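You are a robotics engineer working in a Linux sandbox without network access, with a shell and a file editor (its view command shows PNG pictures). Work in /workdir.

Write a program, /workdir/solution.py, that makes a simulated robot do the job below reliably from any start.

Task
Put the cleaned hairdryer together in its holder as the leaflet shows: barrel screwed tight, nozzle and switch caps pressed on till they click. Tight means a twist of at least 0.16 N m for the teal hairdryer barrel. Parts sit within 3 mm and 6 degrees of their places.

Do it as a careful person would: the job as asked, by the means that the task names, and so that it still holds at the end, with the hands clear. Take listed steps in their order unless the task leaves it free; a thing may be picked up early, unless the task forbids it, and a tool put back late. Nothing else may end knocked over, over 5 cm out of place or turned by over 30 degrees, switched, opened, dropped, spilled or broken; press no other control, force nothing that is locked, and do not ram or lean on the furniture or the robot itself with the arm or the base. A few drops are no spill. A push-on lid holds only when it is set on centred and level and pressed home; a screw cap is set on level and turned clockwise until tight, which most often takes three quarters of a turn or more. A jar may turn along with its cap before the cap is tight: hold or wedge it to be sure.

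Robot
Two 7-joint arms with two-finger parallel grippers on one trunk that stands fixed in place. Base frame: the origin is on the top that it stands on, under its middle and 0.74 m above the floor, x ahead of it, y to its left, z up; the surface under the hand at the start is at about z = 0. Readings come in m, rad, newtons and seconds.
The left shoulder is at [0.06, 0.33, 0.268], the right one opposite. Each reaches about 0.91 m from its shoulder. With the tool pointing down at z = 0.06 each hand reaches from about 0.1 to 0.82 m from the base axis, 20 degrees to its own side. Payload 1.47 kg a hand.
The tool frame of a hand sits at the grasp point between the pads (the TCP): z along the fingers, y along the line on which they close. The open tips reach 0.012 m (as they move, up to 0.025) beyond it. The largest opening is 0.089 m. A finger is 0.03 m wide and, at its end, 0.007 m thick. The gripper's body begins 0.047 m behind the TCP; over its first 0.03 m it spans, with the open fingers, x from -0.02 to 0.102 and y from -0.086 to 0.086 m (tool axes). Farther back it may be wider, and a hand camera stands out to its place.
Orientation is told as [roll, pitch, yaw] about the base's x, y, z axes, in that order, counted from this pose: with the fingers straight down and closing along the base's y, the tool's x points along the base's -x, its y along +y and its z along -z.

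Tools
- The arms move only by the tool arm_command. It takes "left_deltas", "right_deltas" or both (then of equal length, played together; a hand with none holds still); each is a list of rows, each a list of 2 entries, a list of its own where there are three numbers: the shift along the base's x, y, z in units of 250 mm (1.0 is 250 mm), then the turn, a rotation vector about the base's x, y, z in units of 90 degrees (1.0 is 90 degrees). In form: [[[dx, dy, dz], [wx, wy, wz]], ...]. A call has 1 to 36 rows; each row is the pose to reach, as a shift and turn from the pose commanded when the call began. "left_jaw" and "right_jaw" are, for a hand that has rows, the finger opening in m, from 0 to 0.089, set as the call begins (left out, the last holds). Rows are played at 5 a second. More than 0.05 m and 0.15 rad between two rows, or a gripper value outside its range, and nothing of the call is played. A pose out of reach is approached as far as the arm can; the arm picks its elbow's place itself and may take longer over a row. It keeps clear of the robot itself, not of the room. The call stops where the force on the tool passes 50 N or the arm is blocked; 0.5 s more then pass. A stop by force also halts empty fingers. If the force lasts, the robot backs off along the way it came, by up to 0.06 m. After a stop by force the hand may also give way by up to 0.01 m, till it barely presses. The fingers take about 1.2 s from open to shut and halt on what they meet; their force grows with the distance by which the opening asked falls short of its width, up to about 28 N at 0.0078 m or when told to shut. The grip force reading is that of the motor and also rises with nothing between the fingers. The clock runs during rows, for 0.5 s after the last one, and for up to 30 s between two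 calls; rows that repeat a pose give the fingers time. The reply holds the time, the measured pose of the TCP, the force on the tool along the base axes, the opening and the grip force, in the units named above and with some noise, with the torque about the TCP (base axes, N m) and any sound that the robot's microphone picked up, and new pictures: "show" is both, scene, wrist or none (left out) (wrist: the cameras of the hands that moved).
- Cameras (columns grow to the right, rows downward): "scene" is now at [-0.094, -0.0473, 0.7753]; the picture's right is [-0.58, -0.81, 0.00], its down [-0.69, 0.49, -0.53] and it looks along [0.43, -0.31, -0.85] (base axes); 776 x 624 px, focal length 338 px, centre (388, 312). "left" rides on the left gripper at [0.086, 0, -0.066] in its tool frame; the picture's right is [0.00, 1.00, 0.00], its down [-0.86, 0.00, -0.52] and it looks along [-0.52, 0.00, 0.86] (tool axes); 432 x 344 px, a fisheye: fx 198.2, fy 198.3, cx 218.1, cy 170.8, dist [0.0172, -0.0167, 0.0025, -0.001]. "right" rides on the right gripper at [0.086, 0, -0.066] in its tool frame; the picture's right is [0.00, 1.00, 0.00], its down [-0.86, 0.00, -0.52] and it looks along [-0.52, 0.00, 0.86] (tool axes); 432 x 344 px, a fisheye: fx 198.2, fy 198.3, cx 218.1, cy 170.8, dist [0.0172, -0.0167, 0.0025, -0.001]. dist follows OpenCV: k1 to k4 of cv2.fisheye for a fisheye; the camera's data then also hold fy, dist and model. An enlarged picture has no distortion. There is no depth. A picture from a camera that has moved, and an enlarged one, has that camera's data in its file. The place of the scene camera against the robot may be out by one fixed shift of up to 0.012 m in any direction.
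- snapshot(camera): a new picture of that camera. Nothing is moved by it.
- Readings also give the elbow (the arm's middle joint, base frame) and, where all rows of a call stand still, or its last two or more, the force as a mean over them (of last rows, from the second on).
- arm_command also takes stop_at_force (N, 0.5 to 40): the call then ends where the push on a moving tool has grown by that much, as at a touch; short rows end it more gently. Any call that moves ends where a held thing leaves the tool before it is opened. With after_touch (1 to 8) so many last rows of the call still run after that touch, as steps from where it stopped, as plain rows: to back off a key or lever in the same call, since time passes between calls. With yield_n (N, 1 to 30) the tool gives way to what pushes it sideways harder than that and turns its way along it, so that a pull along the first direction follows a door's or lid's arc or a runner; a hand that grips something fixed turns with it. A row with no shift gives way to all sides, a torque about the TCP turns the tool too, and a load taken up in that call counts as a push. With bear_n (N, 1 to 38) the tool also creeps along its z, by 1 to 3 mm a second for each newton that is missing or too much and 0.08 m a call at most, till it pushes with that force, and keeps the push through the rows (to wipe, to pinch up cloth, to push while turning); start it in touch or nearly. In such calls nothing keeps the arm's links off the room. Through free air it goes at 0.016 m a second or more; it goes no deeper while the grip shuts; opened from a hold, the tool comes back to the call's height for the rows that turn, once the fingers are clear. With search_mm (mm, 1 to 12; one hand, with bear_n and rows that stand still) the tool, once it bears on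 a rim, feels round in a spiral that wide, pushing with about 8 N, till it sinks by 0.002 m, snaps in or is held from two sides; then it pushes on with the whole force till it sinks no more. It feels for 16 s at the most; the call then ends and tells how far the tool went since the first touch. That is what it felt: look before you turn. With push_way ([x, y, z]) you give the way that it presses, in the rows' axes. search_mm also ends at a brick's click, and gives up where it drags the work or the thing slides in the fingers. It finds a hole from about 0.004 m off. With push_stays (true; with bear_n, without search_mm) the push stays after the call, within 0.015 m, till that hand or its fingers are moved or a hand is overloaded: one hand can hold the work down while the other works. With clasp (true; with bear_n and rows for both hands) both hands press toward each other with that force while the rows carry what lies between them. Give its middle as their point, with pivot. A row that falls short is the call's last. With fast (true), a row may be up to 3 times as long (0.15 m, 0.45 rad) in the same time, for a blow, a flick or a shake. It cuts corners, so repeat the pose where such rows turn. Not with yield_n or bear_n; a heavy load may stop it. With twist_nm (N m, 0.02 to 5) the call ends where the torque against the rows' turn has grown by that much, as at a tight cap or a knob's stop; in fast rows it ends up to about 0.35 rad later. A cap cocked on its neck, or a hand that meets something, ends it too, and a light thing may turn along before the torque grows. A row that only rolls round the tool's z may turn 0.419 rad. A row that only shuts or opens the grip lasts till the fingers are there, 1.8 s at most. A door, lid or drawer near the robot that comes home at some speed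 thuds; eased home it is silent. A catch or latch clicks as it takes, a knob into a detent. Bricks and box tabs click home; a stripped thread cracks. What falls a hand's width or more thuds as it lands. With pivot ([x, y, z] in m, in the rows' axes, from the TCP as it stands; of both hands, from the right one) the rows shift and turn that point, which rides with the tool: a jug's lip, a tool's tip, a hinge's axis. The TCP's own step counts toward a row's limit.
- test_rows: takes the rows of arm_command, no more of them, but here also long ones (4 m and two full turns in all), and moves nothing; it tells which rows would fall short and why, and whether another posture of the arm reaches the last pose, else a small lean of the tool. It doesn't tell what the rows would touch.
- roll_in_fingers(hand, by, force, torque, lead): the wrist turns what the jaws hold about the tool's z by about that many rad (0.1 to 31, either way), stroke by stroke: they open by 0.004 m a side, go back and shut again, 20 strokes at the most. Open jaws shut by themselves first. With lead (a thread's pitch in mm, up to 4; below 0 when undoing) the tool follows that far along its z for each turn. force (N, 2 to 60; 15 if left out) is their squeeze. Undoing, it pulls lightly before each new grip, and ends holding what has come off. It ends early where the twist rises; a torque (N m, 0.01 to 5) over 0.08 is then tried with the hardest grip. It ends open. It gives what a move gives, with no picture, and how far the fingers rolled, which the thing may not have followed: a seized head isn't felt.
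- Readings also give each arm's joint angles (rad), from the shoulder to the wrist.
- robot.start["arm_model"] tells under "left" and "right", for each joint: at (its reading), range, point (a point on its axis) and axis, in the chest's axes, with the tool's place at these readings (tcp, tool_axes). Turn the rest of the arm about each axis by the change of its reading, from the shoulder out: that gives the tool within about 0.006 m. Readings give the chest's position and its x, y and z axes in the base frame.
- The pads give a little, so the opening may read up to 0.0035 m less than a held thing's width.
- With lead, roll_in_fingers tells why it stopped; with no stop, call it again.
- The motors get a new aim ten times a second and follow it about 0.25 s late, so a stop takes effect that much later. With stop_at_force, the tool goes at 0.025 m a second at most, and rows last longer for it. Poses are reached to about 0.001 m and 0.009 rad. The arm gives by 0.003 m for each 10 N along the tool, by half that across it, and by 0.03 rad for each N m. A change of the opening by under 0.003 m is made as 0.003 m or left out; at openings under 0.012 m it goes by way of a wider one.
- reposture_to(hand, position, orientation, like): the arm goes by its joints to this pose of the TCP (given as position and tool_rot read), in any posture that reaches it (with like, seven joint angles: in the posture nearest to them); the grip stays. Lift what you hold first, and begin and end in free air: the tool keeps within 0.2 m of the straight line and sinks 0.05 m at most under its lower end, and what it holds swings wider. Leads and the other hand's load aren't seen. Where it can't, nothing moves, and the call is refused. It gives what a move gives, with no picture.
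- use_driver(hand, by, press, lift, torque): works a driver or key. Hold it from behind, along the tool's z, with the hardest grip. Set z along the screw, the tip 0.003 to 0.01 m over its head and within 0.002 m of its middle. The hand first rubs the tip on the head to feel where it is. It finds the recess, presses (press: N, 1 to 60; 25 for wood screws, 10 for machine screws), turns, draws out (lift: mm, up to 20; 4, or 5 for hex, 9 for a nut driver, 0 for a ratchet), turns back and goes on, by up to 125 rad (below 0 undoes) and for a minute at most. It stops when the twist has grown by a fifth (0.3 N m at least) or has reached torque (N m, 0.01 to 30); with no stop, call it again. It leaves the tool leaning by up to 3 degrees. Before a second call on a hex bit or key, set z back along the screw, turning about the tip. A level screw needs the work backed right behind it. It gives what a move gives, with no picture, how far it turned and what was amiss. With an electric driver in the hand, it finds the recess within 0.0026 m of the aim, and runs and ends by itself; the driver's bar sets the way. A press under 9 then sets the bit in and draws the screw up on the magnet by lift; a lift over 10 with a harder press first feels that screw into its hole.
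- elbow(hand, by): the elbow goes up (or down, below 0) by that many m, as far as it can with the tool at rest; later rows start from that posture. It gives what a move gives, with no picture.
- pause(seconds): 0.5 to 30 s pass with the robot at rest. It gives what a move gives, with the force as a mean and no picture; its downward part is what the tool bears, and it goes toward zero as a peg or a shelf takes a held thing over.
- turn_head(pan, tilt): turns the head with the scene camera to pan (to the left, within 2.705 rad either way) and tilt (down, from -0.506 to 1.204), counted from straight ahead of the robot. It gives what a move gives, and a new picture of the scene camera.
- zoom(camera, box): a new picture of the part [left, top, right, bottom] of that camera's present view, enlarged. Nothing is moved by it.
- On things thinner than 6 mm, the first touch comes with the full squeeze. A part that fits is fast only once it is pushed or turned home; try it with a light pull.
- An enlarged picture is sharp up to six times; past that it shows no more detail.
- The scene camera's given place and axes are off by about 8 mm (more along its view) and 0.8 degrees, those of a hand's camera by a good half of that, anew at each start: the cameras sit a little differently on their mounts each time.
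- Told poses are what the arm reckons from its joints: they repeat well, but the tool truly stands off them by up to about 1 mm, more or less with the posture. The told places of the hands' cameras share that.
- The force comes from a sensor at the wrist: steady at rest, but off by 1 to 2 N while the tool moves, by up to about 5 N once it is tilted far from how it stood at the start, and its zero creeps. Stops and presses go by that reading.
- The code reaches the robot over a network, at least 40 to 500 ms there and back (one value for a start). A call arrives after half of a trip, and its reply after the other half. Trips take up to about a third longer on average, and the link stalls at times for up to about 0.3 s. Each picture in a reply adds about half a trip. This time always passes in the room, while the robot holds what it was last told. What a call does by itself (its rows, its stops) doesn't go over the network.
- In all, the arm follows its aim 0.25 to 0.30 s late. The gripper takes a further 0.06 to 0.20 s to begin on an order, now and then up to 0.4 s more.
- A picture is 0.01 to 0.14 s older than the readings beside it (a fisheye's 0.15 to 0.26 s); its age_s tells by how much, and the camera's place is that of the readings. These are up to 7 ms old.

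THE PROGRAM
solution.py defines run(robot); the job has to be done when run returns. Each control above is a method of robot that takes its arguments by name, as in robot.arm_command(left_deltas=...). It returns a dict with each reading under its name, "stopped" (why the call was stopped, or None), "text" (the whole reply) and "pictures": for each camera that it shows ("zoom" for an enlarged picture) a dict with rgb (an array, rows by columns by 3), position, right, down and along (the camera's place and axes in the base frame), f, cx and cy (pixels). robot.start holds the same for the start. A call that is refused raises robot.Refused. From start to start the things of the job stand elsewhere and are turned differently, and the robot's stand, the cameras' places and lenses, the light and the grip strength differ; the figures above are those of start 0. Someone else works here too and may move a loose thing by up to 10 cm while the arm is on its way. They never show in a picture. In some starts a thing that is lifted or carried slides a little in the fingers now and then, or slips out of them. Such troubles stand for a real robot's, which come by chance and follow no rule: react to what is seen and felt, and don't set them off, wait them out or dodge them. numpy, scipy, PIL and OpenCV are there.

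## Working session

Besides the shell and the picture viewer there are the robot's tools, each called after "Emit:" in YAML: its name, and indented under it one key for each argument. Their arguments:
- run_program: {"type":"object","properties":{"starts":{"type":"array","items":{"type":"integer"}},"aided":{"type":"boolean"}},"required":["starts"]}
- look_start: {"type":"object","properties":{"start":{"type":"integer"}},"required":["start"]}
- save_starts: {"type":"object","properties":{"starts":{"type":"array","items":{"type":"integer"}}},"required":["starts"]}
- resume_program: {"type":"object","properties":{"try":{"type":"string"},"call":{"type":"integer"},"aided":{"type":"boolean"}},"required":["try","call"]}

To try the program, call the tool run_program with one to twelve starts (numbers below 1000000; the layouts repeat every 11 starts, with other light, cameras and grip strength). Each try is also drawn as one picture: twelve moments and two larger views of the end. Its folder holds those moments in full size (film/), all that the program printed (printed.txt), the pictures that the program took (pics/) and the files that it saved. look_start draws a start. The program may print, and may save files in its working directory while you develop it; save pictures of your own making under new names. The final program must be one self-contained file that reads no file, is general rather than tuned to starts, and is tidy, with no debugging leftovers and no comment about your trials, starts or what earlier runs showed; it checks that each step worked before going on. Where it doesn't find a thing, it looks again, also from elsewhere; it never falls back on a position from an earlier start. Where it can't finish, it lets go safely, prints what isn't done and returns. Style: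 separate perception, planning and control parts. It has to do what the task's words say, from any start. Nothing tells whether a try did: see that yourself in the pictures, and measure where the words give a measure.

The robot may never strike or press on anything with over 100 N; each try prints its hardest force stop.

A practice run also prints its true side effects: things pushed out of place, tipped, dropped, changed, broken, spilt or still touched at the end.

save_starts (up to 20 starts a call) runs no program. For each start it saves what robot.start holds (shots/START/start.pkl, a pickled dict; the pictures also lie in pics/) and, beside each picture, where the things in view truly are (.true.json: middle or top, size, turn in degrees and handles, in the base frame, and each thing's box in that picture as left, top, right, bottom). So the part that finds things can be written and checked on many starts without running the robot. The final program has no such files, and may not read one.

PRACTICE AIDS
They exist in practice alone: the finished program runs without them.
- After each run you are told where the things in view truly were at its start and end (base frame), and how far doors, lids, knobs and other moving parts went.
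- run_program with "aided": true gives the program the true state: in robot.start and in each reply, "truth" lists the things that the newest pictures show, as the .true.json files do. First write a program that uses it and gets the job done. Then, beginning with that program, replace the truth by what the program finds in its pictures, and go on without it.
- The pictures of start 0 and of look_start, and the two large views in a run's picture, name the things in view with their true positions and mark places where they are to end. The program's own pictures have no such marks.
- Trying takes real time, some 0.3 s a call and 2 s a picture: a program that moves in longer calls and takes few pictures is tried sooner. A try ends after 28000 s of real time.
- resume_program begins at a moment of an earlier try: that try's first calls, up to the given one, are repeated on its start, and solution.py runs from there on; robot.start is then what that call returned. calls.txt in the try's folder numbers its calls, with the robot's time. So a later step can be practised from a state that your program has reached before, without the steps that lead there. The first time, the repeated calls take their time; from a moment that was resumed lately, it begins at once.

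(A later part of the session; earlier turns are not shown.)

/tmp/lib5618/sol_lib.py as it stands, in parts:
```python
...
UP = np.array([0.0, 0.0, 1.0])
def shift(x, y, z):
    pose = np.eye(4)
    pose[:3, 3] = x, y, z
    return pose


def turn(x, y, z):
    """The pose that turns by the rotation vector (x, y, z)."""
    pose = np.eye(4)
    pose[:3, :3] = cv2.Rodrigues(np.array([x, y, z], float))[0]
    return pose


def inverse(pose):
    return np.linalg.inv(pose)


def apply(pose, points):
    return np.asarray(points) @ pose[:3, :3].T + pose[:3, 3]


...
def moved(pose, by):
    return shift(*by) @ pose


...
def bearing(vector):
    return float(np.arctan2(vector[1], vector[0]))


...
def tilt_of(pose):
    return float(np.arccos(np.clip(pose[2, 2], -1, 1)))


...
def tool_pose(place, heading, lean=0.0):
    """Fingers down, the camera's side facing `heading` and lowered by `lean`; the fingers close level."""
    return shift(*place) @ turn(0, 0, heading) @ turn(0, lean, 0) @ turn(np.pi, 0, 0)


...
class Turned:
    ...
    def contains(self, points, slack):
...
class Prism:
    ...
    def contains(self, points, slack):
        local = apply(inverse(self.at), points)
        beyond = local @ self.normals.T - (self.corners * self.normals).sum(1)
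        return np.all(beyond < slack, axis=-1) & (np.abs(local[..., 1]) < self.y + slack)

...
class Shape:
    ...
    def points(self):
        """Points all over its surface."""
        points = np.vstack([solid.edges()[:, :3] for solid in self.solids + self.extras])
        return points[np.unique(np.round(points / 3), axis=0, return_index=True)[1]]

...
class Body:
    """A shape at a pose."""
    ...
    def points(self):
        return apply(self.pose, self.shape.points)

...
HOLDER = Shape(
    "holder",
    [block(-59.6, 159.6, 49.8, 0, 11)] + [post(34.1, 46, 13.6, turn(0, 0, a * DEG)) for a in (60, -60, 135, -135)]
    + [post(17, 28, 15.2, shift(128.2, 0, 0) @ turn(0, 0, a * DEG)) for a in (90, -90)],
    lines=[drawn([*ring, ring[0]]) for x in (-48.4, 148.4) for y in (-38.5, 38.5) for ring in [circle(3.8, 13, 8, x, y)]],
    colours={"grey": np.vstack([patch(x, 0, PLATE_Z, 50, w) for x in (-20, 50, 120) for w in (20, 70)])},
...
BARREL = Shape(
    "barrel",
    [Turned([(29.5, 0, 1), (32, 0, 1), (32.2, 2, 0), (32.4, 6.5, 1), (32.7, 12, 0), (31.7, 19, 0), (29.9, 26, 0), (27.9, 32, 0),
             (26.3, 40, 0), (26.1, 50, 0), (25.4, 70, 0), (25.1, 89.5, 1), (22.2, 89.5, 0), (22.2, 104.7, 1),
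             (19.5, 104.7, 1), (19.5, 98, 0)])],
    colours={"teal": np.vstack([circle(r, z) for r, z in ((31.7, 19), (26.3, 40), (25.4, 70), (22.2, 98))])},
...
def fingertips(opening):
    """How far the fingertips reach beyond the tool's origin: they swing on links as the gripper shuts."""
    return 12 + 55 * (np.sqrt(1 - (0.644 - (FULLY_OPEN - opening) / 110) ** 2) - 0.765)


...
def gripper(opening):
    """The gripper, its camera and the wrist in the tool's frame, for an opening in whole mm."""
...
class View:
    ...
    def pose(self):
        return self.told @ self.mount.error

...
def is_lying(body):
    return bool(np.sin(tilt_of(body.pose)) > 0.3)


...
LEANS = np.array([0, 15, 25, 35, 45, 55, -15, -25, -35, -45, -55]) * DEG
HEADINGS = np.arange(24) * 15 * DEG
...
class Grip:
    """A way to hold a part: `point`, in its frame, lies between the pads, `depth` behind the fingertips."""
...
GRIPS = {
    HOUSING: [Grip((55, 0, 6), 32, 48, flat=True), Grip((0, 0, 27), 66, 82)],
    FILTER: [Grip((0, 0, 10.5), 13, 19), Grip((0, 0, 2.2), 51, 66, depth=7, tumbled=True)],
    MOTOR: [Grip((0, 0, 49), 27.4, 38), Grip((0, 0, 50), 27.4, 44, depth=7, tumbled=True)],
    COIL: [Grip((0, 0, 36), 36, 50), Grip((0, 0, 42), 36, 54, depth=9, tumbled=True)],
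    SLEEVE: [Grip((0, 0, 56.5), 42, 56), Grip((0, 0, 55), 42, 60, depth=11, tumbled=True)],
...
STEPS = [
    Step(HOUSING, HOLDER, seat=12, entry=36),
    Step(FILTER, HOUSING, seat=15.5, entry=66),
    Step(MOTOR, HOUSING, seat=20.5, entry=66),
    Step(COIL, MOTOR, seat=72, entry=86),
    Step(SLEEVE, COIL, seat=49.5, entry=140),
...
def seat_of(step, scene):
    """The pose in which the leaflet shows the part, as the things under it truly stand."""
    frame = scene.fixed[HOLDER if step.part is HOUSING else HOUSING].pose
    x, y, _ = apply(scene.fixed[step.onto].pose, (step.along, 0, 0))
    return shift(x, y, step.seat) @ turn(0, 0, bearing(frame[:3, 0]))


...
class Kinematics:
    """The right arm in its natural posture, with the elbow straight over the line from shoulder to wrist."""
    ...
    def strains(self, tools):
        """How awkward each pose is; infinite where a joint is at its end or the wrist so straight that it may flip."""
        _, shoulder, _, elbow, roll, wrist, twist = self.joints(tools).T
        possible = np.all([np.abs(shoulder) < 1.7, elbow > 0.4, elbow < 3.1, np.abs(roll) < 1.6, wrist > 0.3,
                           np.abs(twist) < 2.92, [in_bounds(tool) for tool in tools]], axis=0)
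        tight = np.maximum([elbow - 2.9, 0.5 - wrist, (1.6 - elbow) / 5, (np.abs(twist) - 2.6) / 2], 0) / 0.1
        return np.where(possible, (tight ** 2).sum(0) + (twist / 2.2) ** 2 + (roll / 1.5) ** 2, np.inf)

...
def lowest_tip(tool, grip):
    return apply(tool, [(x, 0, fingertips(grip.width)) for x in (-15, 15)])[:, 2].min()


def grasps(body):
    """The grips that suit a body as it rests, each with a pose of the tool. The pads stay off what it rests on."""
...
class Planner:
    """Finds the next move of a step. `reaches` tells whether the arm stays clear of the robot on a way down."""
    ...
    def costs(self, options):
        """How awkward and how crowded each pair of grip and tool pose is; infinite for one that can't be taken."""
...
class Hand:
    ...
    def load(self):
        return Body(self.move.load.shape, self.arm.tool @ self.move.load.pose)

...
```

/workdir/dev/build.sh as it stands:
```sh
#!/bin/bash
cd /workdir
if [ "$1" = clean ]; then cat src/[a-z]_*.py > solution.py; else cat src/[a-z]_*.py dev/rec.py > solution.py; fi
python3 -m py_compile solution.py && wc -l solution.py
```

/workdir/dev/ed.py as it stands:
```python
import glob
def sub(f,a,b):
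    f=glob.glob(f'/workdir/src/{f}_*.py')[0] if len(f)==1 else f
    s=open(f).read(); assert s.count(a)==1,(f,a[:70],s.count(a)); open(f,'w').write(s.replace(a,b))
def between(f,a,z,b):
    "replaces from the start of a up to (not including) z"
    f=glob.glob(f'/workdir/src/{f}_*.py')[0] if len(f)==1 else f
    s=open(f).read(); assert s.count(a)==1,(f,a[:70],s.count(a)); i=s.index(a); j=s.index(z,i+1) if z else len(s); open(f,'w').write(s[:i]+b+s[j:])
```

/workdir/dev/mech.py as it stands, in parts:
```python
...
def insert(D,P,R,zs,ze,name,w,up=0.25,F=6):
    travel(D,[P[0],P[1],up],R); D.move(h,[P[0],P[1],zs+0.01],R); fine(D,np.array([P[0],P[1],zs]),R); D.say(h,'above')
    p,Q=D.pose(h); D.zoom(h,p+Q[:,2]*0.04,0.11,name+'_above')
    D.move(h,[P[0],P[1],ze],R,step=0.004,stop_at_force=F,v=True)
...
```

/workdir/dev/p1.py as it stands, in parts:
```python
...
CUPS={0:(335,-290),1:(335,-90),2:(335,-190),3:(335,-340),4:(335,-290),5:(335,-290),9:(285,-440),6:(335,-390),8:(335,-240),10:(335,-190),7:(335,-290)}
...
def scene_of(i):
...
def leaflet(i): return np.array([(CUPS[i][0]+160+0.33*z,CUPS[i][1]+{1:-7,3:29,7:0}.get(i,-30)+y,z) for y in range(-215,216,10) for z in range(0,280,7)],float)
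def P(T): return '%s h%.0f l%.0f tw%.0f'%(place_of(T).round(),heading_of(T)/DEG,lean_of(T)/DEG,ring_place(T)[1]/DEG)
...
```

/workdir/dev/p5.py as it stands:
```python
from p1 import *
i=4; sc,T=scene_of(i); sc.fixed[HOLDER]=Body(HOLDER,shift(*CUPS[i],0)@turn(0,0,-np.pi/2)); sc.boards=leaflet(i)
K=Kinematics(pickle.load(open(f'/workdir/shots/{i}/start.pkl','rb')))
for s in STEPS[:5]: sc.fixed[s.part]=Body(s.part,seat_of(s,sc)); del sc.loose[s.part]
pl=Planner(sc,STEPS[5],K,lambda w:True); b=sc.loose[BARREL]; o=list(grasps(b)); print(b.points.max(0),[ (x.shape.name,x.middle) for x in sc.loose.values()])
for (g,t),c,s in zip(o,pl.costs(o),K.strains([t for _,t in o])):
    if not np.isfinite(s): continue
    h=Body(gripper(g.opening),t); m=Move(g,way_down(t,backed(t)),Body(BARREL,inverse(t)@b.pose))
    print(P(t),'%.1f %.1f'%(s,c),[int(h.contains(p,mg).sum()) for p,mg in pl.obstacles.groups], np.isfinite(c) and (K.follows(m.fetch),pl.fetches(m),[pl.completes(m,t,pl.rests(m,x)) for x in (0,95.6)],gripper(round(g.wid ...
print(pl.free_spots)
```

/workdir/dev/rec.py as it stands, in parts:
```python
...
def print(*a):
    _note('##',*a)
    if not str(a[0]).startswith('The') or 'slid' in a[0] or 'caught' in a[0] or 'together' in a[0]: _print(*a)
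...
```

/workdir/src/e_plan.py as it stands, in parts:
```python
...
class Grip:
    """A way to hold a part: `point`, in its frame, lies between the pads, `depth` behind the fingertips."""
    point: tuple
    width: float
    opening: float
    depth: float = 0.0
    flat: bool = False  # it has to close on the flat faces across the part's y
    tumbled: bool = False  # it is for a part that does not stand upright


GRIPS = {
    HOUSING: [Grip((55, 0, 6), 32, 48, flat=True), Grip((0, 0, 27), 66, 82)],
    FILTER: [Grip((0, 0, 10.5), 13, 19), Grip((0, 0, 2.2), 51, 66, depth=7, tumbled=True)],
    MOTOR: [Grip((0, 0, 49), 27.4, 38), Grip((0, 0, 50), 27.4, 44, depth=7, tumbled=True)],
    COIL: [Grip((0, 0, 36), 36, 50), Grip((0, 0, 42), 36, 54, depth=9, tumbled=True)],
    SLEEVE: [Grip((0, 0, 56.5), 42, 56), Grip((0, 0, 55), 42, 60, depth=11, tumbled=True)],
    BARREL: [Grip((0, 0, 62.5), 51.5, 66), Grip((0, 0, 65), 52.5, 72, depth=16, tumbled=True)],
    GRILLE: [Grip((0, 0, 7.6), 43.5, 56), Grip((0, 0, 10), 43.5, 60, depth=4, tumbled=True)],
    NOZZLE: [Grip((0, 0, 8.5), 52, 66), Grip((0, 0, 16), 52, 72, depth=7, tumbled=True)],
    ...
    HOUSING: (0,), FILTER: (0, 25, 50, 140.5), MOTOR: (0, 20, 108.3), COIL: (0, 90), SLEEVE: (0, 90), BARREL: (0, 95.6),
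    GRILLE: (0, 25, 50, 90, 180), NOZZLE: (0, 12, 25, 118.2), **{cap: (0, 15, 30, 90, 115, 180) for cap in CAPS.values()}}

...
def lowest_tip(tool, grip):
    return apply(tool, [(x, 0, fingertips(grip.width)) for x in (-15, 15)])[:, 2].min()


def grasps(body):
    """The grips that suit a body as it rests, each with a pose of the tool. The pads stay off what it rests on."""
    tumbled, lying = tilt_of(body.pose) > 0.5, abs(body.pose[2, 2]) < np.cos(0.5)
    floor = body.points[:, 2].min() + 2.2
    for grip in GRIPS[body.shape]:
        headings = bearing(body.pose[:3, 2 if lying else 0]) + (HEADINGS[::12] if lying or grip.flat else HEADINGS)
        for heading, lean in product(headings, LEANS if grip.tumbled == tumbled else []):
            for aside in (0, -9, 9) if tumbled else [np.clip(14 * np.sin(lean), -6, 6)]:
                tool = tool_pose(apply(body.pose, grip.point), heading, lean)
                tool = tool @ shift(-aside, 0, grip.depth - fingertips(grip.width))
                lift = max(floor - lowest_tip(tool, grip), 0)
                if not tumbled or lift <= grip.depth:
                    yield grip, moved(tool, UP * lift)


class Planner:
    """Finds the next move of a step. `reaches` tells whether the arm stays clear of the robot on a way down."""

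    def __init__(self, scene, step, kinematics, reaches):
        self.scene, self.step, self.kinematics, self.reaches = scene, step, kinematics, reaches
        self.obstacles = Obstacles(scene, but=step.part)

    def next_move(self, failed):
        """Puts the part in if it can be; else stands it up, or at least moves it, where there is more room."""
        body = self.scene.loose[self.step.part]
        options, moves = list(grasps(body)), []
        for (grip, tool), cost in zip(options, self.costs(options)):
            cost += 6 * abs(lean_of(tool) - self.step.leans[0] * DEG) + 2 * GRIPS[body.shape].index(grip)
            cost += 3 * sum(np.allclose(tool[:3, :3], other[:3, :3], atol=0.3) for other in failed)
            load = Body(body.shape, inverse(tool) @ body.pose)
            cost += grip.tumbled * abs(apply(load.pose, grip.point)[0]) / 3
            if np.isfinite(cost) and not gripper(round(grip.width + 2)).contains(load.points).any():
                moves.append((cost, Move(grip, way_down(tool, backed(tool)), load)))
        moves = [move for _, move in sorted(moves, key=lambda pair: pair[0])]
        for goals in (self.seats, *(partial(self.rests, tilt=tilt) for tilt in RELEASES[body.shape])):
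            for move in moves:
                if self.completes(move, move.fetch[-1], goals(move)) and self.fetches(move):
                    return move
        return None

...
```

View /tmp/024_start12.png

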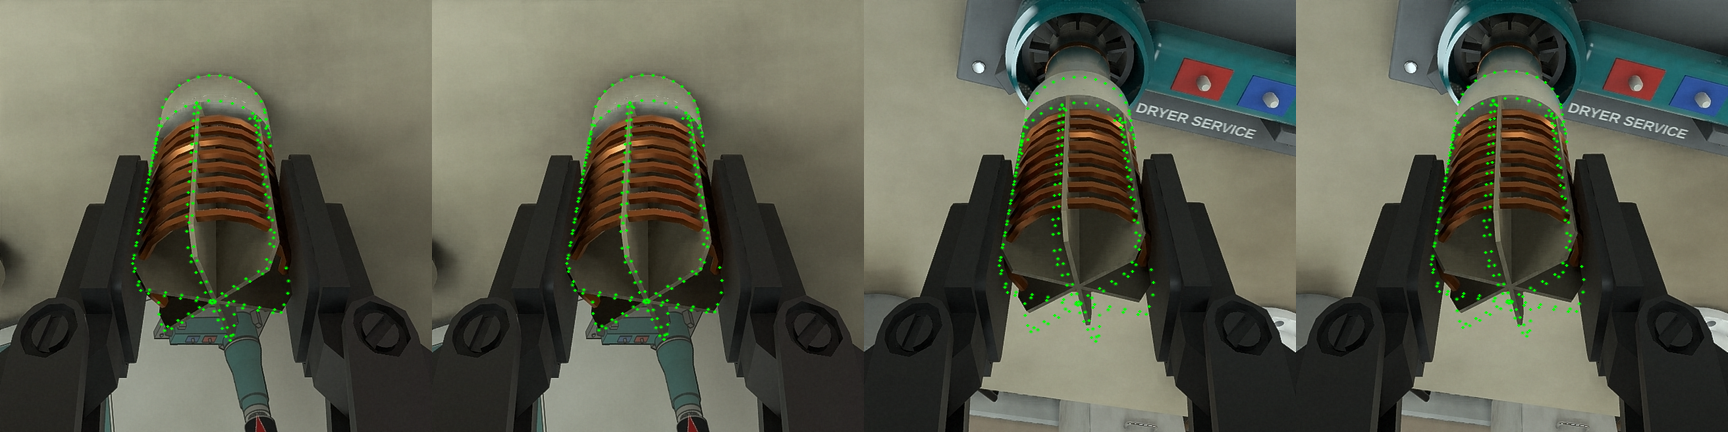

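```bash
cd /workdir && python3 - <<'EOF'
import sys; sys.path.insert(0,'/workdir/dev')
from ed import *
sub('e',"    flat: bool = False  # it has to close on the flat faces across the part's y\n","    sides: int = 24  # from how many sides, counted from the part's x, the camera may face it\n")
sub('e',"32, 48, flat=True)","32, 48, sides=2)")
sub('e',"COIL: [Grip((0, 0, 36), 36, 50), ","COIL: [Grip((0, 0, 36), 36, 50, sides=6), Grip((0, 0, 36), 36, 50), ")
between('e',"    tumbled, lying = tilt_of","class Planner",'''    tumbled, lying, floor = tilt_of(body.pose) > 0.3, is_lying(body), body.points[:, 2].min() + 2.2
    for grip in GRIPS[body.shape]:
        headings = bearing(body.pose[:3, 2 if lying else 0]) + HEADINGS[::12 if lying else 24 // grip.sides]
        rolls = (0, -0.25, 0.25) if lying and not body.shape.period else (0,)
        for heading, lean, roll in product(headings, LEANS if grip.tumbled == tumbled else [], rolls):
            for aside in (0, -9, 9) if tumbled else [np.clip(14 * np.sin(lean), -6, 6)]:
                tool = tool_pose(apply(body.pose, grip.point), heading, lean)
                tool = body.pose @ turn(0, 0, roll) @ inverse(body.pose) @ tool
                tool = tool @ shift(-aside, 0, grip.depth - fingertips(grip.width))
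                lift = max(floor - lowest_tip(tool, grip), 0)
                if not tumbled or lift <= grip.depth * (not roll):
                    yield grip, moved(tool, UP * lift)


''')
sub('e',"[(x, 0, fingertips(grip.width)) for x in (-15, 15)])[:, 2].min()","[(x, y * (grip.opening / 2 + 7), fingertips(grip.width)) for x in (-15, 15) for y in (-1, 1)])[:, 2].min()")
sub('e',"+ 2 * GRIPS[body.shape].index(grip)","+ 2 * GRIPS[body.shape].index(grip) + 20 * abs(tool[2, 1])")
EOF
cd dev; python3 p5.py | grep -v inf | head; (python3 p1.py 0 1 2 3 4 5 > /tmp/o1.txt & python3 p1.py 6 7 8 9 10 > /tmp/o2.txt; wait); cat /tmp/o1.txt /tmp/o2.txt > /tmp/new2.txt; diff <(sed 's/ [0-9.]*s$//' /tmp/new.txt) <(sed 's/ [0-9.]*s$//' /tmp/new2.txt) | cut -c1-130 | grep '^[>]'; for i in 1 2 3 4 5 6 7 8; do python3 p4.py $i; done 2>&1 | cut -c1-200
```

```text
[ 477.55 -157.96   65.57] [('barrel', array([ 445.  , -214.  ,   28.61])), ('grille', array([ 204. , -427. ,    7.7])), ('nozzle', array([ 346.05, -535.09,   31.  ])), ('red cap', array([356. , -38. ,   6.9])), ('blue cap', array([ 405. , -155. ,    6.9]))]
[array([ 268.6, -121.4,    0. ]), array([ 216.47, -122.35,    0.  ]), array([237.54, -94.4 ,   0.  ]), array([ 243.85, -146.15,    0.  ])]
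> 0 coil [ 453. -355.   60.] h129 l-0 tw133 -> [ 335. -290.  132.] h30 l-0 tw22 True top 167 20
> 0 barrel [ 283. -569.   34.] h-47 l0 tw0 -> [ 304. -611.   34.] h30 l0 tw79 False top 59 15
> 0 barrel [ 293. -618.   85.] h-45 l0 tw6 -> [ 335. -290.  141.] h150 l0 tw142 True top 247 32
> 1 coil [428.  91.  60.] h49 l-0 tw0 -> [335. -90. 132.] h30 l-0 tw-11 True top 167 17
> 1 sleeve [ 442. -237.   80.] h125 l-0 tw111 -> [335. -90. 130.] h45 l-0 tw4 True top 242 17
> 1 barrel [ 410. -450.   85.] h-15 l0 tw4 -> [335. -90. 141.] h180 l0 tw139 True top 247 33
> 3 motor [ 420. -255.   74.] h70 l-0 tw58 -> [ 335. -340.   94.] h0 l-0 tw2 True top 161 14
> 3 coil [ 331. -216.   60.] h13 l-0 tw-10 -> [ 335. -340.  132.] h-30 l0 tw-28 True top 167 10
> 3 nozzle [ 194. -553.   31.] h-60 l0 tw-1 -> [ 335. -340.  176.] h-45 l-0 tw-43 True top 223 16
> 4 coil [414. -52.  60.] h28 l-0 tw-10 -> [ 335. -290.  132.] h30 l-0 tw22 True top 167 16
> 5 filter [489. -45.  35.] h28 l-0 tw-6 -> [ 335. -290.   51.] h15 l0 tw7 True top 123 17
> 5 motor [ 296. -153.   74.] h37 l-0 tw0 -> [ 335. -290.   94.] h15 l0 tw7 True top 161 10
> 5 coil [232. -91.  60.] h30 l-0 tw-24 -> [ 335. -290.  132.] h30 l0 tw22 True top 167 16
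> 5 barrel [ 332. -577.   38.] h2 l-55 tw79 -> [ 246. -570.   64.] h270 l41 tw-25 False top 99 29
> 5 barrel [ 246. -559.   85.] h-46 l0 tw5 -> [ 335. -290.  141.] h150 l0 tw142 True top 247 31
> 5 nozzle [ 537. -601.   31.] h264 l-0 tw-66 -> [ 335. -290.  176.] h30 l0 tw22 True top 223 28
> 6 coil [ 135. -171.   60.] h47 l25 tw-11 -> [ 339. -392.  132.] h-30 l25 tw-13 True top 172 26
> 6 barrel [ 205. -671.   85.] h-60 l-0 tw7 -> [ 335. -390.  141.] h120 l-0 tw132 True top 247 29
> 6 grille [ 447. -382.   31.] h227 l-0 tw-125 -> [ 335. -390.  186.] h-15 l0 tw-3 True top 214 21
> 7 coil [ 319. -176.   60.] h21 l-0 tw-10 -> [ 335. -290.  132.] h30 l-0 tw22 True top 167 10
> 7 barrel [ 251. -647.   85.] h-60 l0 tw-1 -> [ 335. -290.  141.] h150 l0 tw142 True top 247 33
> 8 coil [450.  46.  60.] h64 l-0 tw20 -> [ 335. -240.  132.] h30 l-0 tw12 True top 167 18
> 8 sleeve [ 326. -460.   80.] h-25 l-0 tw1 -> [ 335. -240.  130.] h15 l0 tw-3 True top 242 15
> 8 nozzle [ 194. -553.   31.] h-60 l0 tw-1 -> [ 335. -240.  176.] h75 l-0 tw57 True top 223 24
> 9 coil [ 379. -282.   60.] h-51 l-0 tw-60 -> [ 285. -440.  132.] h-30 l0 tw-4 True top 167 12
> 9 barrel [ 156. -687.   85.] h-75 l0 tw0 -> [ 285. -440.  141.] h120 l-0 tw146 True top 247 32
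filter (140.5, 0) 0 l0>0 x-0 tw13>-88 tilt140 | l35>-56 x-0 tw-66>123 tilt50 | seat 1s
filter (140.5, 0) 90 l35>-56 x-0 tw77>123 tilt50 | seat 1s
filter (140.5, 0) 180 l-0>-0 x-0 tw12>-86 tilt140 | l35>-56 x0 tw71>123 tilt50 | seat 1s
motor (90, 0) 0 l15>-55 x0 tw10>122 tilt20 | seat 1s
motor (90, 0) 90 l35>-55 x-0 tw73>123 tilt0 | seat 1s
motor (90, 0) 180 l-15>55 x-0 tw30>-58 tilt20 | seat 1s
motor (108.3, 0) 0 l15>15 x-0 tw10>-74 tilt108 | l35>-53 x-0 tw-63>121 tilt20 | seat 1s
motor (108.3, 0) 90 l-55>53 x-1 tw-117>23 tilt0 | seat 1s
motor (108.3, 0) 180 l-0>-0 x9 tw13>-91 tilt108 | l35>-53 x0 tw68>121 tilt20 | seat 1s
coil (90, 0) 0 l-0>-0 x0 tw12>-86 tilt90 | l35>-55 x-0 tw-64>122 tilt0 | seat 1s
coil (90, 0) 90 l35>-55 x-0 tw75>122 tilt0 | seat 1s
coil (90, 0) 180 l0>-0 x0 tw13>-88 tilt90 | l35>-55 x0 tw69>122 tilt0 | seat 1s
coil (90, 30) 0 l-0>0 x0 tw12>-86 tilt90 | l35>-55 x-0 tw-64>122 tilt0 | seat 1s
coil (90, 30) 90 l35>-55 x0 tw75>122 tilt0 | seat 1s
coil (90, 30) 180 l-0>-0 x0 tw13>-88 tilt90 | l35>-55 x0 tw69>122 tilt0 | seat 1s
sleeve (90, 0) 0 l-0>-0 x0 tw12>-86 tilt90 | l35>-55 x0 tw-64>122 tilt0 | seat 1s
sleeve (90, 0) 90 l35>-55 x-0 tw75>122 tilt0 | seat 1s
sleeve (90, 0) 180 l0>-0 x0 tw13>-88 tilt90 | l35>-55 x-0 tw69>122 tilt0 | seat 1s
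barrel (95.6, 0) 0 l0>0 x0 tw12>-85 tilt96 | l35>-61 x0 tw-64>123 tilt0 | seat 1s
barrel (95.6, 0) 90 l35>-61 x-0 tw75>123 tilt0 | seat 1s
barrel (95.6, 0) 180 l-0>-0 x-0 tw13>-89 tilt96 | l35>-61 x-0 tw69>123 tilt0 | seat 1s
grille (90, 0) 0 l15>-50 x0 tw10>121 tilt25 | seat 1s
grille (90, 0) 90 l35>-55 x-9 tw74>122 tilt0 | seat 1s
grille (90, 0) 180 l-25>40 x-0 tw32>-63 tilt25 | seat 1s
grille (180, 0) 0 l-0>-0 x0 tw-3>3 tilt180 | l0>-0 x-0 tw3>3 tilt180 | l0>-0 x0 tw3>3 tilt180 | l0>-0 x0 tw3>3 tilt180 | l0>-0 x0 tw3>3 tilt180 6s
nozzle (118.2, 90) 0 l0>-0 x0 tw13>-89 tilt118 | l45>-61 x0 tw-63>124 tilt12 | seat 1s
nozzle (118.2, 90) 90 l45>-61 x0 tw72>124 tilt12 | seat 1s
nozzle (118.2, 90) 180 l-0>0 x0 tw12>-85 tilt118 | l45>-61 x0 tw68>124 tilt12 | seat 1s
nozzle (90, 90) 0 l15>-50 x-0 tw11>122 tilt25 | seat 1s
nozzle (90, 90) 90 l25>-53 x0 tw85>122 tilt12 | seat 1s
nozzle (90, 90) 180 l-0>-28 x0 tw12>109 tilt118 | l45>-61 x0 tw-63>124 tilt12 | seat 1s
red cap (90, 0) 0 l-0>-60 x-9 tw12>124 tilt30 | seat 2s
red cap (90, 0) 90 l-0>-60 x-9 tw101>124 tilt30 | seat 2s
red cap (90, 0) 180 l15>15 x1 tw10>-77 tilt90 | l-0>-60 x-9 tw92>124 tilt30 | seat 2s
red cap (180, 0) 0 l-55>10 x-11 tw-125>-78 tilt115 | l-0>-60 x-9 tw92>124 tilt30 | seat 8s
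```

```bash
cd /workdir && python3 - <<'EOF'
import sys; sys.path.insert(0,'/workdir/dev')
from ed import *
between('e',"        rolls = (0, -0.25","            for aside in",'''        stances = [(lean, 0) for lean in LEANS] + [(0, -0.25), (0, 0.25)] * (lying and not body.shape.period)
        for heading, (lean, roll) in product(headings, stances * (grip.tumbled == tumbled)):
''')
sub('e',"lift <= grip.depth * (not roll):","lift <= grip.depth:")
sub('e','''    """The grips that suit a body as it rests, each with a pose of the tool. The pads stay off what it rests on."""''','''    """The grips that suit a body as it rests, each with a pose of the tool. The pads stay off what it rests on.

    Round a lying part the tool may also be rolled a little, away from something that stands beside it.
    """''')
EOF
cd dev; python3 p5.py | grep -v inf | cut -c1-150 | head -5; python3 p1.py 4 5 | grep barrel
```

```text
[ 477.55 -157.96   65.57] [('barrel', array([ 445.  , -214.  ,   28.61])), ('grille', array([ 204. , -427. ,    7.7])), ('nozzle', array([ 346.05, -53
[array([ 268.6, -121.4,    0. ]), array([ 216.47, -122.35,    0.  ]), array([237.54, -94.4 ,   0.  ]), array([ 243.85, -146.15,    0.  ])]
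4 barrel NONE [ 445.   -214.     28.61] 0.4s
5 barrel [ 331. -574.   34.] h1 l-0 tw43 -> [ 337. -571.   34.] h240 l-0 tw-79 False top 59 24 0.2s
5 barrel [ 339. -568.   32.] h60 l35 tw78 -> [ 333. -578.   68.] h240 l-61 tw-111 False top 193 41 0.4s
5 barrel [ 331. -582.   85.] h-45 l-0 tw-2 -> [ 335. -290.  141.] h150 l0 tw142 True top 247 32 0.4s
```

```bash
cd /workdir/dev && python3 - <<'EOF' | head -20
from p1 import *
i=4; sc,T=scene_of(i); sc.fixed[HOLDER]=Body(HOLDER,shift(*CUPS[i],0)@turn(0,0,-np.pi/2)); sc.boards=leaflet(i)
K=Kinematics(pickle.load(open(f'/workdir/shots/{i}/start.pkl','rb')))
for s in STEPS[:5]: sc.fixed[s.part]=Body(s.part,seat_of(s,sc)); del sc.loose[s.part]
pl=Planner(sc,STEPS[5],K,lambda w:True); b=sc.loose[BARREL]; o=[(g,t) for g,t in grasps(b) if abs(t[2,1])>0.1]
for (g,t),c,s in zip(o,pl.costs(o),K.strains([t for _,t in o])):
    h=Body(gripper(g.opening),t)
    print(P(t),t[:3,2],'%.1f %.1f'%(s,c),[int(h.contains(p,mg).sum()) for p,mg in pl.obstacles.groups],lowest_tip(t,g), [apply(inverse(t),p[h.contains(p,mg)])[:1] for p,mg in pl.obstacles.groups[1:]])
EOF
```

```text
[ 446. -201.   34.] h79 l0 tw56 [ 0.24 -0.05 -0.97] inf inf [0, 0, 0] 2.200000000000003 [array([], shape=(0, 3), dtype=float64), array([], shape=(0, 3), dtype=float64)]
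[ 448. -193.   34.] h79 l0 tw55 [ 0.24 -0.05 -0.97] inf inf [0, 0, 0] 2.200000000000003 [array([], shape=(0, 3), dtype=float64), array([], shape=(0, 3), dtype=float64)]
[ 444. -210.   34.] h79 l0 tw57 [ 0.24 -0.05 -0.97] inf inf [0, 0, 0] 2.200000000000003 [array([], shape=(0, 3), dtype=float64), array([], shape=(0, 3), dtype=float64)]
[ 449. -202.   34.] h77 l0 tw62 [-0.24  0.05 -0.97] inf inf [0, 0, 56] 2.200000000000003 [array([], shape=(0, 3), dtype=float64), array([[ 8.34, 52.85, 14.74]])]
[ 451. -193.   34.] h77 l0 tw61 [-0.24  0.05 -0.97] inf inf [0, 0, 75] 2.200000000000003 [array([], shape=(0, 3), dtype=float64), array([[-0.66, 52.85, 14.77]])]
[ 447. -211.   34.] h77 l0 tw63 [-0.24  0.05 -0.97] inf inf [0, 0, 44] 2.200000000000003 [array([], shape=(0, 3), dtype=float64), array([[ -9.28,  61.86, -23.6 ]])]
[ 446. -201.   34.] h259 l-0 tw-124 [ 0.24 -0.05 -0.97] inf inf [0, 0, 0] 2.200000000000003 [array([], shape=(0, 3), dtype=float64), array([], shape=(0, 3), dtype=float64)]
[ 444. -210.   34.] h259 l-0 tw-123 [ 0.24 -0.05 -0.97] inf inf [0, 0, 0] 2.200000000000003 [array([], shape=(0, 3), dtype=float64), array([], shape=(0, 3), dtype=float64)]
[ 448. -193.   34.] h259 l-0 tw-125 [ 0.24 -0.05 -0.97] inf inf [0, 0, 0] 2.200000000000003 [array([], shape=(0, 3), dtype=float64), array([], shape=(0, 3), dtype=float64)]
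[ 449. -202.   34.] h257 l-0 tw-118 [-0.24  0.05 -0.97] inf inf [0, 0, 56] 2.200000000000003 [array([], shape=(0, 3), dtype=float64), array([[ -8.34, -52.85,  14.74]])]
[ 447. -211.   34.] h257 l-0 tw-117 [-0.24  0.05 -0.97] inf inf [0, 0, 44] 2.200000000000003 [array([], shape=(0, 3), dtype=float64), array([[  9.28, -61.86, -23.6 ]])]
[ 451. -193.   34.] h257 l-0 tw-119 [-0.24  0.05 -0.97] inf inf [0, 0, 75] 2.200000000000003 [array([], shape=(0, 3), dtype=float64), array([[  0.66, -52.85,  14.77]])]
```

```bash
cd /workdir && python3 - <<'EOF'
import sys; sys.path.insert(0,'/workdir/dev')
from ed import *
sub('e',"Grip((0, 0, 10), 43.5, 60, depth=4, tumbled=True)","Grip((0, 0, 9), 43.5, 60, depth=5, tumbled=True)")
sub('e',"GRILLE: (0, 25, 50, 90, 180)","GRILLE: (0, 25, 50, 70, 90, 180)")
sub('e',"(0, -9, 9) if tumbled","(0, -10, 10) if tumbled")
EOF
cd dev; python3 p4.py 6; python3 p4.py 8; cd ..; dev/build.sh
```

```text
grille (90, 0) 0 l15>-50 x-0 tw10>121 tilt25 | seat 1s
grille (90, 0) 90 l35>-55 x-10 tw74>122 tilt0 | seat 1s
grille (90, 0) 180 l0>40 x0 tw12>-63 tilt50 | seat 1s
grille (180, 0) 0 l-55>35 x-12 tw-125>-64 tilt90 | l35>-55 x-10 tw69>122 tilt0 | seat 3s
red cap (90, 0) 0 l-0>-60 x-10 tw12>124 tilt30 | seat 2s
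red cap (90, 0) 90 l-0>-60 x-10 tw101>124 tilt30 | seat 2s
red cap (90, 0) 180 l15>15 x1 tw10>-77 tilt90 | l-0>-60 x-10 tw91>124 tilt30 | seat 3s
red cap (180, 0) 0 l-55>10 x-12 tw-125>-78 tilt115 | l-0>-60 x-10 tw91>124 tilt30 | seat 8s
1891 solution.py
```

Emit:
run_program:
  starts: [17,18,19,31,21,16]
  aided: true

```text
start 17: the program ran to its end; ended at 920 s after 448 calls; force stops 0; side effects: none; picture: runs/026_start17/film.png
truly, at the start (base frame, m): teal hairdryer housing middle [0.183, -0.494, 0.027], turned -121.0 degrees; white lint filter middle [0.424, -0.205, 0.011], turned 93.0 degrees; hairdryer fan motor middle [0.364, -0.277, 0.033], turned 99.0 degrees; copper heater coil middle [0.132, -0.175, 0.034], turned 47.0 degrees; beige mica sleeve middle [0.438, -0.705, 0.046], turned -28.0 degrees; steel front grille middle [0.447, -0.382, 0.008], turned 92.0 degrees; teal hairdryer barrel middle [0.417, -0.581, 0.028], turned 96.0 degrees; black hairdryer nozzle middle [0.36, -0.7, 0.031], turned -179.0 degrees; red switch cap middle [0.436, -0.105, 0.007], turned 135.0 degrees; blue switch cap middle [0.513, -0.169, 0.007], turned -166.0 degrees; desk bell middle [0.7, -0.05, 0.428], turned 90.0 degrees; pink gift box left lid wing middle [0.421, 0.021, 0.002], turned to 0.0 degrees (shut 90.0, open 0.0); pink gift box lid flap middle [0.315, -0.077, 0.002], turned to 0.0 degrees (shut 90.0, open 0.0); pink gift box lid middle [0.315, 0.024, 0.002], turned to 0.0 degrees (shut 90.0, open 0.0); pink gift box left back ear middle [0.431, 0.131, 0.002], turned to 0.0 degrees (shut 90.0, open 0.0); pink gift box back wall middle [0.315, 0.13, 0.002], turned to -0.0 degrees (shut 90.0, open 0.0)
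truly, at the end (base frame, m): teal hairdryer housing middle [0.336, -0.452, 0.039], turned -90.0 degrees; white lint filter middle [0.335, -0.391, 0.026], turned 78.0 degrees; hairdryer fan motor middle [0.335, -0.391, 0.053], turned 68.0 degrees; copper heater coil middle [0.335, -0.391, 0.106], turned -29.0 degrees; beige mica sleeve middle [0.336, -0.391, 0.095], turned -13.0 degrees; steel front grille middle [0.336, -0.391, 0.162], turned 123.0 degrees; teal hairdryer barrel middle [0.336, -0.391, 0.109], turned -17.0 degrees; black hairdryer nozzle middle [0.336, -0.391, 0.177], turned -89.0 degrees; red switch cap middle [0.336, -0.453, 0.05], turned -90.0 degrees; blue switch cap middle [0.336, -0.489, 0.051], turned 39.0 degrees; pink gift box right front ear middle [0.199, 0.354, 0.002], turned to -0.0 degrees (shut 90.0, open 0.0); pink gift box inner wall middle [0.315, 0.408, 0.002], turned to -0.0 degrees (shut 90.0, open 0.0); pink gift box wall top middle [0.315, 0.381, 0.002], turned to -0.0 degrees (shut 90.0, open 0.0); pink gift box front wall middle [0.315, 0.353, 0.002], turned to -0.0 degrees (shut 90.0, open 0.0)
truly, parts that move: pink gift box left lid wing turns from 90 (shut) to 0 (open) degrees: 0 at the start, 0 to 0 on the way, 0 at the end; pink gift box lid flap turns from 90 (shut) to 0 (open) degrees: 0 at the start, 0 to 0 on the way, 0 at the end; pink gift box lid turns from 90 (shut) to 0 (open) degrees: 0 at the start, 0 to 0 on the way, 0 at the end; pink gift box left back ear turns from 90 (shut) to 0 (open) degrees: 0 at the start, 0 to 0 on the way, 0 at the end; pink gift box back wall turns from 90 (shut) to 0 (open) degrees: -0 at the start, -0 to -0 on the way, -0 at the end; pink gift box right front ear turns from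 90 (shut) to 0 (open) degrees: -0 at the start, -0 to -0 on the way, -0 at the end; pink gift box inner wall turns from 90 (shut) to 0 (open) degrees: -0 at the start, -0 to -0 on the way, -0 at the end; pink gift box wall top turns from 90 (shut) to 0 (open) degrees: -0 at the start, -0 to -0 on the way, -0 at the end
Setback: the housing is not where it was.
The housing has caught 15.5 mm too high.
The hairdryer is put together.
cpu 181 s, calls 448

start 18: the simulator could not run this start; take another

start 19: the program ran to its end; ended at 900 s after 534 calls; force stops 0; side effects: none; picture: runs/026_start19/film.png
truly, at the start (base frame, m): teal hairdryer housing middle [0.365, -0.074, 0.027], turned 169.0 degrees; white lint filter middle [0.432, -0.288, 0.011], turned -9.0 degrees; hairdryer fan motor middle [0.219, -0.043, 0.033], turned -88.0 degrees; copper heater coil middle [0.45, 0.046, 0.034], turned -176.0 degrees; beige mica sleeve middle [0.326, -0.46, 0.046], turned -130.0 degrees; steel front grille middle [0.43, -0.188, 0.008], turned -10.0 degrees; teal hairdryer barrel middle [0.35, -0.546, 0.028], turned 82.0 degrees; black hairdryer nozzle middle [0.175, -0.523, 0.031], turned 136.0 degrees; red switch cap middle [0.198, -0.201, 0.007], turned -117.0 degrees; blue switch cap middle [0.138, -0.243, 0.007], turned 86.0 degrees; leaflet middle [0.591, -0.274, 0.133], turned -91.0 degrees; pink gift box lid flap middle [0.315, 0.073, 0.002], turned to 0.0 degrees (shut 90.0, open 0.0); pink gift box left lid wing middle [0.421, 0.171, 0.002], turned to 0.0 degrees (shut 90.0, open 0.0); desk bell middle [0.7, 0.1, 0.428], turned 90.0 degrees; snake plant middle [0.7, -0.62, 0.575], turned 90.0 degrees; pink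 gift box lid middle [0.315, 0.174, 0.002], turned to 0.0 degrees (shut 90.0, open 0.0)
truly, at the end (base frame, m): teal hairdryer housing middle [0.335, -0.302, 0.039], turned -90.0 degrees; white lint filter middle [0.336, -0.241, 0.026], turned 51.0 degrees; hairdryer fan motor middle [0.336, -0.241, 0.053], turned -133.0 degrees; copper heater coil middle [0.336, -0.241, 0.106], turned 150.0 degrees; beige mica sleeve middle [0.337, -0.241, 0.095], turned -26.0 degrees; steel front grille middle [0.336, -0.241, 0.162], turned -24.0 degrees; teal hairdryer barrel middle [0.336, -0.241, 0.109], turned 97.0 degrees; black hairdryer nozzle middle [0.335, -0.241, 0.177], turned -89.0 degrees; red switch cap middle [0.335, -0.303, 0.05], turned 168.0 degrees; blue switch cap middle [0.335, -0.339, 0.05], turned 41.0 degrees; pink gift box inner wall middle [0.315, 0.558, 0.002], turned to -0.0 degrees (shut 90.0, open 0.0); pink gift box wall top middle [0.315, 0.531, 0.002], turned to -0.0 degrees (shut 90.0, open 0.0); pink gift box front wall middle [0.315, 0.503, 0.002], turned to -0.0 degrees (shut 90.0, open 0.0); pink gift box right side middle [0.199, 0.392, 0.002], turned to 0.0 degrees (shut 90.0, open 0.0); pink gift box middle [0.315, 0.392, 0.002], turned -180.0 degrees; pink gift box left front ear middle [0.431, 0.504, 0.002], turned to -0.0 degrees (shut 90.0, open 0.0)
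truly, parts that move: pink gift box lid flap turns from 90 (shut) to 0 (open) degrees: 0 at the start, 0 to 0 on the way, 0 at the end; pink gift box left lid wing turns from 90 (shut) to 0 (open) degrees: 0 at the start, 0 to 0 on the way, 0 at the end; pink gift box lid turns from 90 (shut) to 0 (open) degrees: 0 at the start, 0 to 0 on the way, 0 at the end; pink gift box inner wall turns from 90 (shut) to 0 (open) degrees: -0 at the start, -0 to -0 on the way, -0 at the end; pink gift box wall top turns from 90 (shut) to 0 (open) degrees: -0 at the start, -0 to -0 on the way, -0 at the end; pink gift box front wall turns from 90 (shut) to 0 (open) degrees: -0 at the start, -0 to -0 on the way, -0 at the end; pink gift box right side turns from 90 (shut) to 0 (open) degrees: 0 at the start, 0 to 0 on the way, 0 at the end; pink gift box left front ear turns from 90 (shut) to 0 (open) degrees: -0 at the start, -0 to -0 on the way, -0 at the end
The hairdryer is put together.
cpu 206 s, calls 534

start 31: the simulator could not run this start; take another

start 21: the program ran to its end; ended at 961 s after 481 calls; force stops 0; side effects: none; picture: runs/026_start21/film.png
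truly, at the start (base frame, m): teal hairdryer housing middle [0.224, -0.232, 0.027], turned -80.0 degrees; white lint filter middle [0.406, 0.014, 0.011], turned -175.0 degrees; hairdryer fan motor middle [0.171, -0.013, 0.033], turned -169.0 degrees; copper heater coil middle [0.432, -0.296, 0.034], turned -178.0 degrees; beige mica sleeve middle [0.389, -0.089, 0.046], turned 168.0 degrees; steel front grille middle [0.357, -0.408, 0.008], turned -48.0 degrees; teal hairdryer barrel middle [0.398, -0.53, 0.028], turned -39.0 degrees; black hairdryer nozzle middle [0.207, -0.528, 0.031], turned -77.0 degrees; red switch cap middle [0.127, -0.244, 0.007], turned -15.0 degrees; blue switch cap middle [0.262, -0.445, 0.007], turned -172.0 degrees; empty tissue box middle [0.71, -0.2, 0.441], turned 94.0 degrees; leaflet middle [0.592, -0.22, 0.133], turned -90.0 degrees; desk bell middle [0.7, 0.15, 0.428], turned 90.0 degrees; pink gift box lid flap middle [0.315, 0.123, 0.002], turned to 0.0 degrees (shut 90.0, open 0.0)
truly, at the end (base frame, m): teal hairdryer housing middle [0.336, -0.251, 0.039], turned -90.0 degrees; white lint filter middle [0.337, -0.19, 0.026], turned 169.0 degrees; hairdryer fan motor middle [0.336, -0.191, 0.053], turned 148.0 degrees; copper heater coil middle [0.337, -0.191, 0.106], turned -148.0 degrees; beige mica sleeve middle [0.337, -0.191, 0.095], turned 167.0 degrees; steel front grille middle [0.337, -0.19, 0.162], turned 57.0 degrees; teal hairdryer barrel middle [0.336, -0.19, 0.109], turned 172.0 degrees; black hairdryer nozzle middle [0.336, -0.19, 0.178], turned -90.0 degrees; red switch cap middle [0.336, -0.252, 0.05], turned -75.0 degrees; blue switch cap middle [0.336, -0.288, 0.05], turned -127.0 degrees; pink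 gift box right front ear middle [0.199, 0.554, 0.002], turned to -0.0 degrees (shut 90.0, open 0.0); pink gift box right side middle [0.199, 0.442, 0.002], turned to 0.0 degrees (shut 90.0, open 0.0); pink gift box wall top middle [0.315, 0.581, 0.002], turned to -0.0 degrees (shut 90.0, open 0.0); pink gift box inner wall middle [0.315, 0.608, 0.002], turned to -0.0 degrees (shut 90.0, open 0.0); pink gift box front wall middle [0.315, 0.553, 0.002], turned to -0.0 degrees (shut 90.0, open 0.0); pink gift box middle [0.315, 0.442, 0.002], turned -180.0 degrees
truly, parts that move: pink gift box lid flap turns from 90 (shut) to 0 (open) degrees: 0 at the start, 0 to 0 on the way, 0 at the end; pink gift box right front ear turns from 90 (shut) to 0 (open) degrees: -0 at the start, -0 to -0 on the way, -0 at the end; pink gift box right side turns from 90 (shut) to 0 (open) degrees: 0 at the start, 0 to 0 on the way, 0 at the end; pink gift box wall top turns from 90 (shut) to 0 (open) degrees: -0 at the start, -0 to -0 on the way, -0 at the end; pink gift box inner wall turns from 90 (shut) to 0 (open) degrees: -0 at the start, -0 to -0 on the way, -0 at the end; pink gift box front wall turns from 90 (shut) to 0 (open) degrees: -0 at the start, -0 to -0 on the way, -0 at the end; pink gift box right lid wing turns from 90 (shut) to 0 (open) degrees: 0 at the start, 0 to 0 on the way, 0 at the end; pink gift box left lid wing turns from 90 (shut) to 0 (open) degrees: 0 at the start, 0 to 0 on the way, 0 at the end
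The blue cap has slid by 1.1 mm and 5 degrees in the fingers.
The hairdryer is put together.
cpu 209 s, calls 481

start 16: the program ran to its end; ended at 1082 s after 457 calls; force stops 0; side effects: none; picture: runs/026_start16/film.png
truly, at the start (base frame, m): teal hairdryer housing middle [0.193, -0.263, 0.027], turned 87.0 degrees; white lint filter middle [0.489, -0.045, 0.011], turned -92.0 degrees; hairdryer fan motor middle [0.296, -0.153, 0.033], turned 97.0 degrees; copper heater coil middle [0.232, -0.091, 0.034], turned -90.0 degrees; beige mica sleeve middle [0.429, -0.39, 0.046], turned -73.0 degrees; steel front grille middle [0.433, -0.315, 0.008], turned -33.0 degrees; teal hairdryer barrel middle [0.344, -0.574, 0.028], turned -179.0 degrees; black hairdryer nozzle middle [0.537, -0.601, 0.031], turned -36.0 degrees; red switch cap middle [0.367, -0.138, 0.007], turned 13.0 degrees; blue switch cap middle [0.189, -0.434, 0.007], turned 91.0 degrees; desk bell middle [0.7, 0.05, 0.428], turned 90.0 degrees; pink gift box lid flap middle [0.315, 0.023, 0.002], turned to 0.0 degrees (shut 90.0, open 0.0); pink gift box left lid wing middle [0.421, 0.121, 0.002], turned to 0.0 degrees (shut 90.0, open 0.0); pink gift box lid middle [0.315, 0.124, 0.002], turned to 0.0 degrees (shut 90.0, open 0.0); pink gift box right lid wing middle [0.209, 0.121, 0.002], turned to 0.0 degrees (shut 90.0, open 0.0); snake plant middle [0.7, -0.67, 0.575], turned 90.0 degrees
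truly, at the end (base frame, m): teal hairdryer housing middle [0.335, -0.352, 0.039], turned -90.0 degrees; white lint filter middle [0.335, -0.292, 0.026], turned -80.0 degrees; hairdryer fan motor middle [0.334, -0.292, 0.053], turned 80.0 degrees; copper heater coil middle [0.334, -0.292, 0.106], turned -88.0 degrees; beige mica sleeve middle [0.334, -0.292, 0.095], turned -59.0 degrees; steel front grille middle [0.335, -0.292, 0.162], turned -17.0 degrees; teal hairdryer barrel middle [0.335, -0.291, 0.109], turned 129.0 degrees; black hairdryer nozzle middle [0.335, -0.291, 0.177], turned 92.0 degrees; red switch cap middle [0.335, -0.353, 0.05], turned 178.0 degrees; blue switch cap middle [0.335, -0.389, 0.05], turned 118.0 degrees; pink gift box right front ear middle [0.199, 0.454, 0.002], turned to -0.0 degrees (shut 90.0, open 0.0); pink gift box inner wall middle [0.315, 0.508, 0.002], turned to -0.0 degrees (shut 90.0, open 0.0); pink gift box wall top middle [0.315, 0.481, 0.002], turned to -0.0 degrees (shut 90.0, open 0.0); pink gift box front wall middle [0.315, 0.453, 0.002], turned to -0.0 degrees (shut 90.0, open 0.0); pink gift box right side middle [0.199, 0.342, 0.002], turned to 0.0 degrees (shut 90.0, open 0.0); pink gift box middle [0.315, 0.342, 0.002], turned -180.0 degrees
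truly, parts that move: pink gift box lid flap turns from 90 (shut) to 0 (open) degrees: 0 at the start, 0 to 0 on the way, 0 at the end; pink gift box left lid wing turns from 90 (shut) to 0 (open) degrees: 0 at the start, 0 to 0 on the way, 0 at the end; pink gift box lid turns from 90 (shut) to 0 (open) degrees: 0 at the start, 0 to 0 on the way, 0 at the end; pink gift box right lid wing turns from 90 (shut) to 0 (open) degrees: 0 at the start, 0 to 0 on the way, 0 at the end; pink gift box right front ear turns from 90 (shut) to 0 (open) degrees: -0 at the start, -0 to -0 on the way, -0 at the end; pink gift box inner wall turns from 90 (shut) to 0 (open) degrees: -0 at the start, -0 to -0 on the way, -0 at the end; pink gift box wall top turns from 90 (shut) to 0 (open) degrees: -0 at the start, -0 to -0 on the way, -0 at the end; pink gift box front wall turns from 90 (shut) to 0 (open) degrees: -0 at the start, -0 to -0 on the way, -0 at the end
The motor has slid by 4.3 mm and 0 degrees in the fingers.
The sleeve has slid by 4.9 mm and 0 degrees in the fingers.
The red cap has slid by 2.1 mm and 1 degrees in the fingers.
The blue cap has slid by 1.6 mm and 0 degrees in the fingers.
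The blue cap has caught 6.4 mm too high.
The hairdryer is put together.
cpu 172 s, calls 457
```

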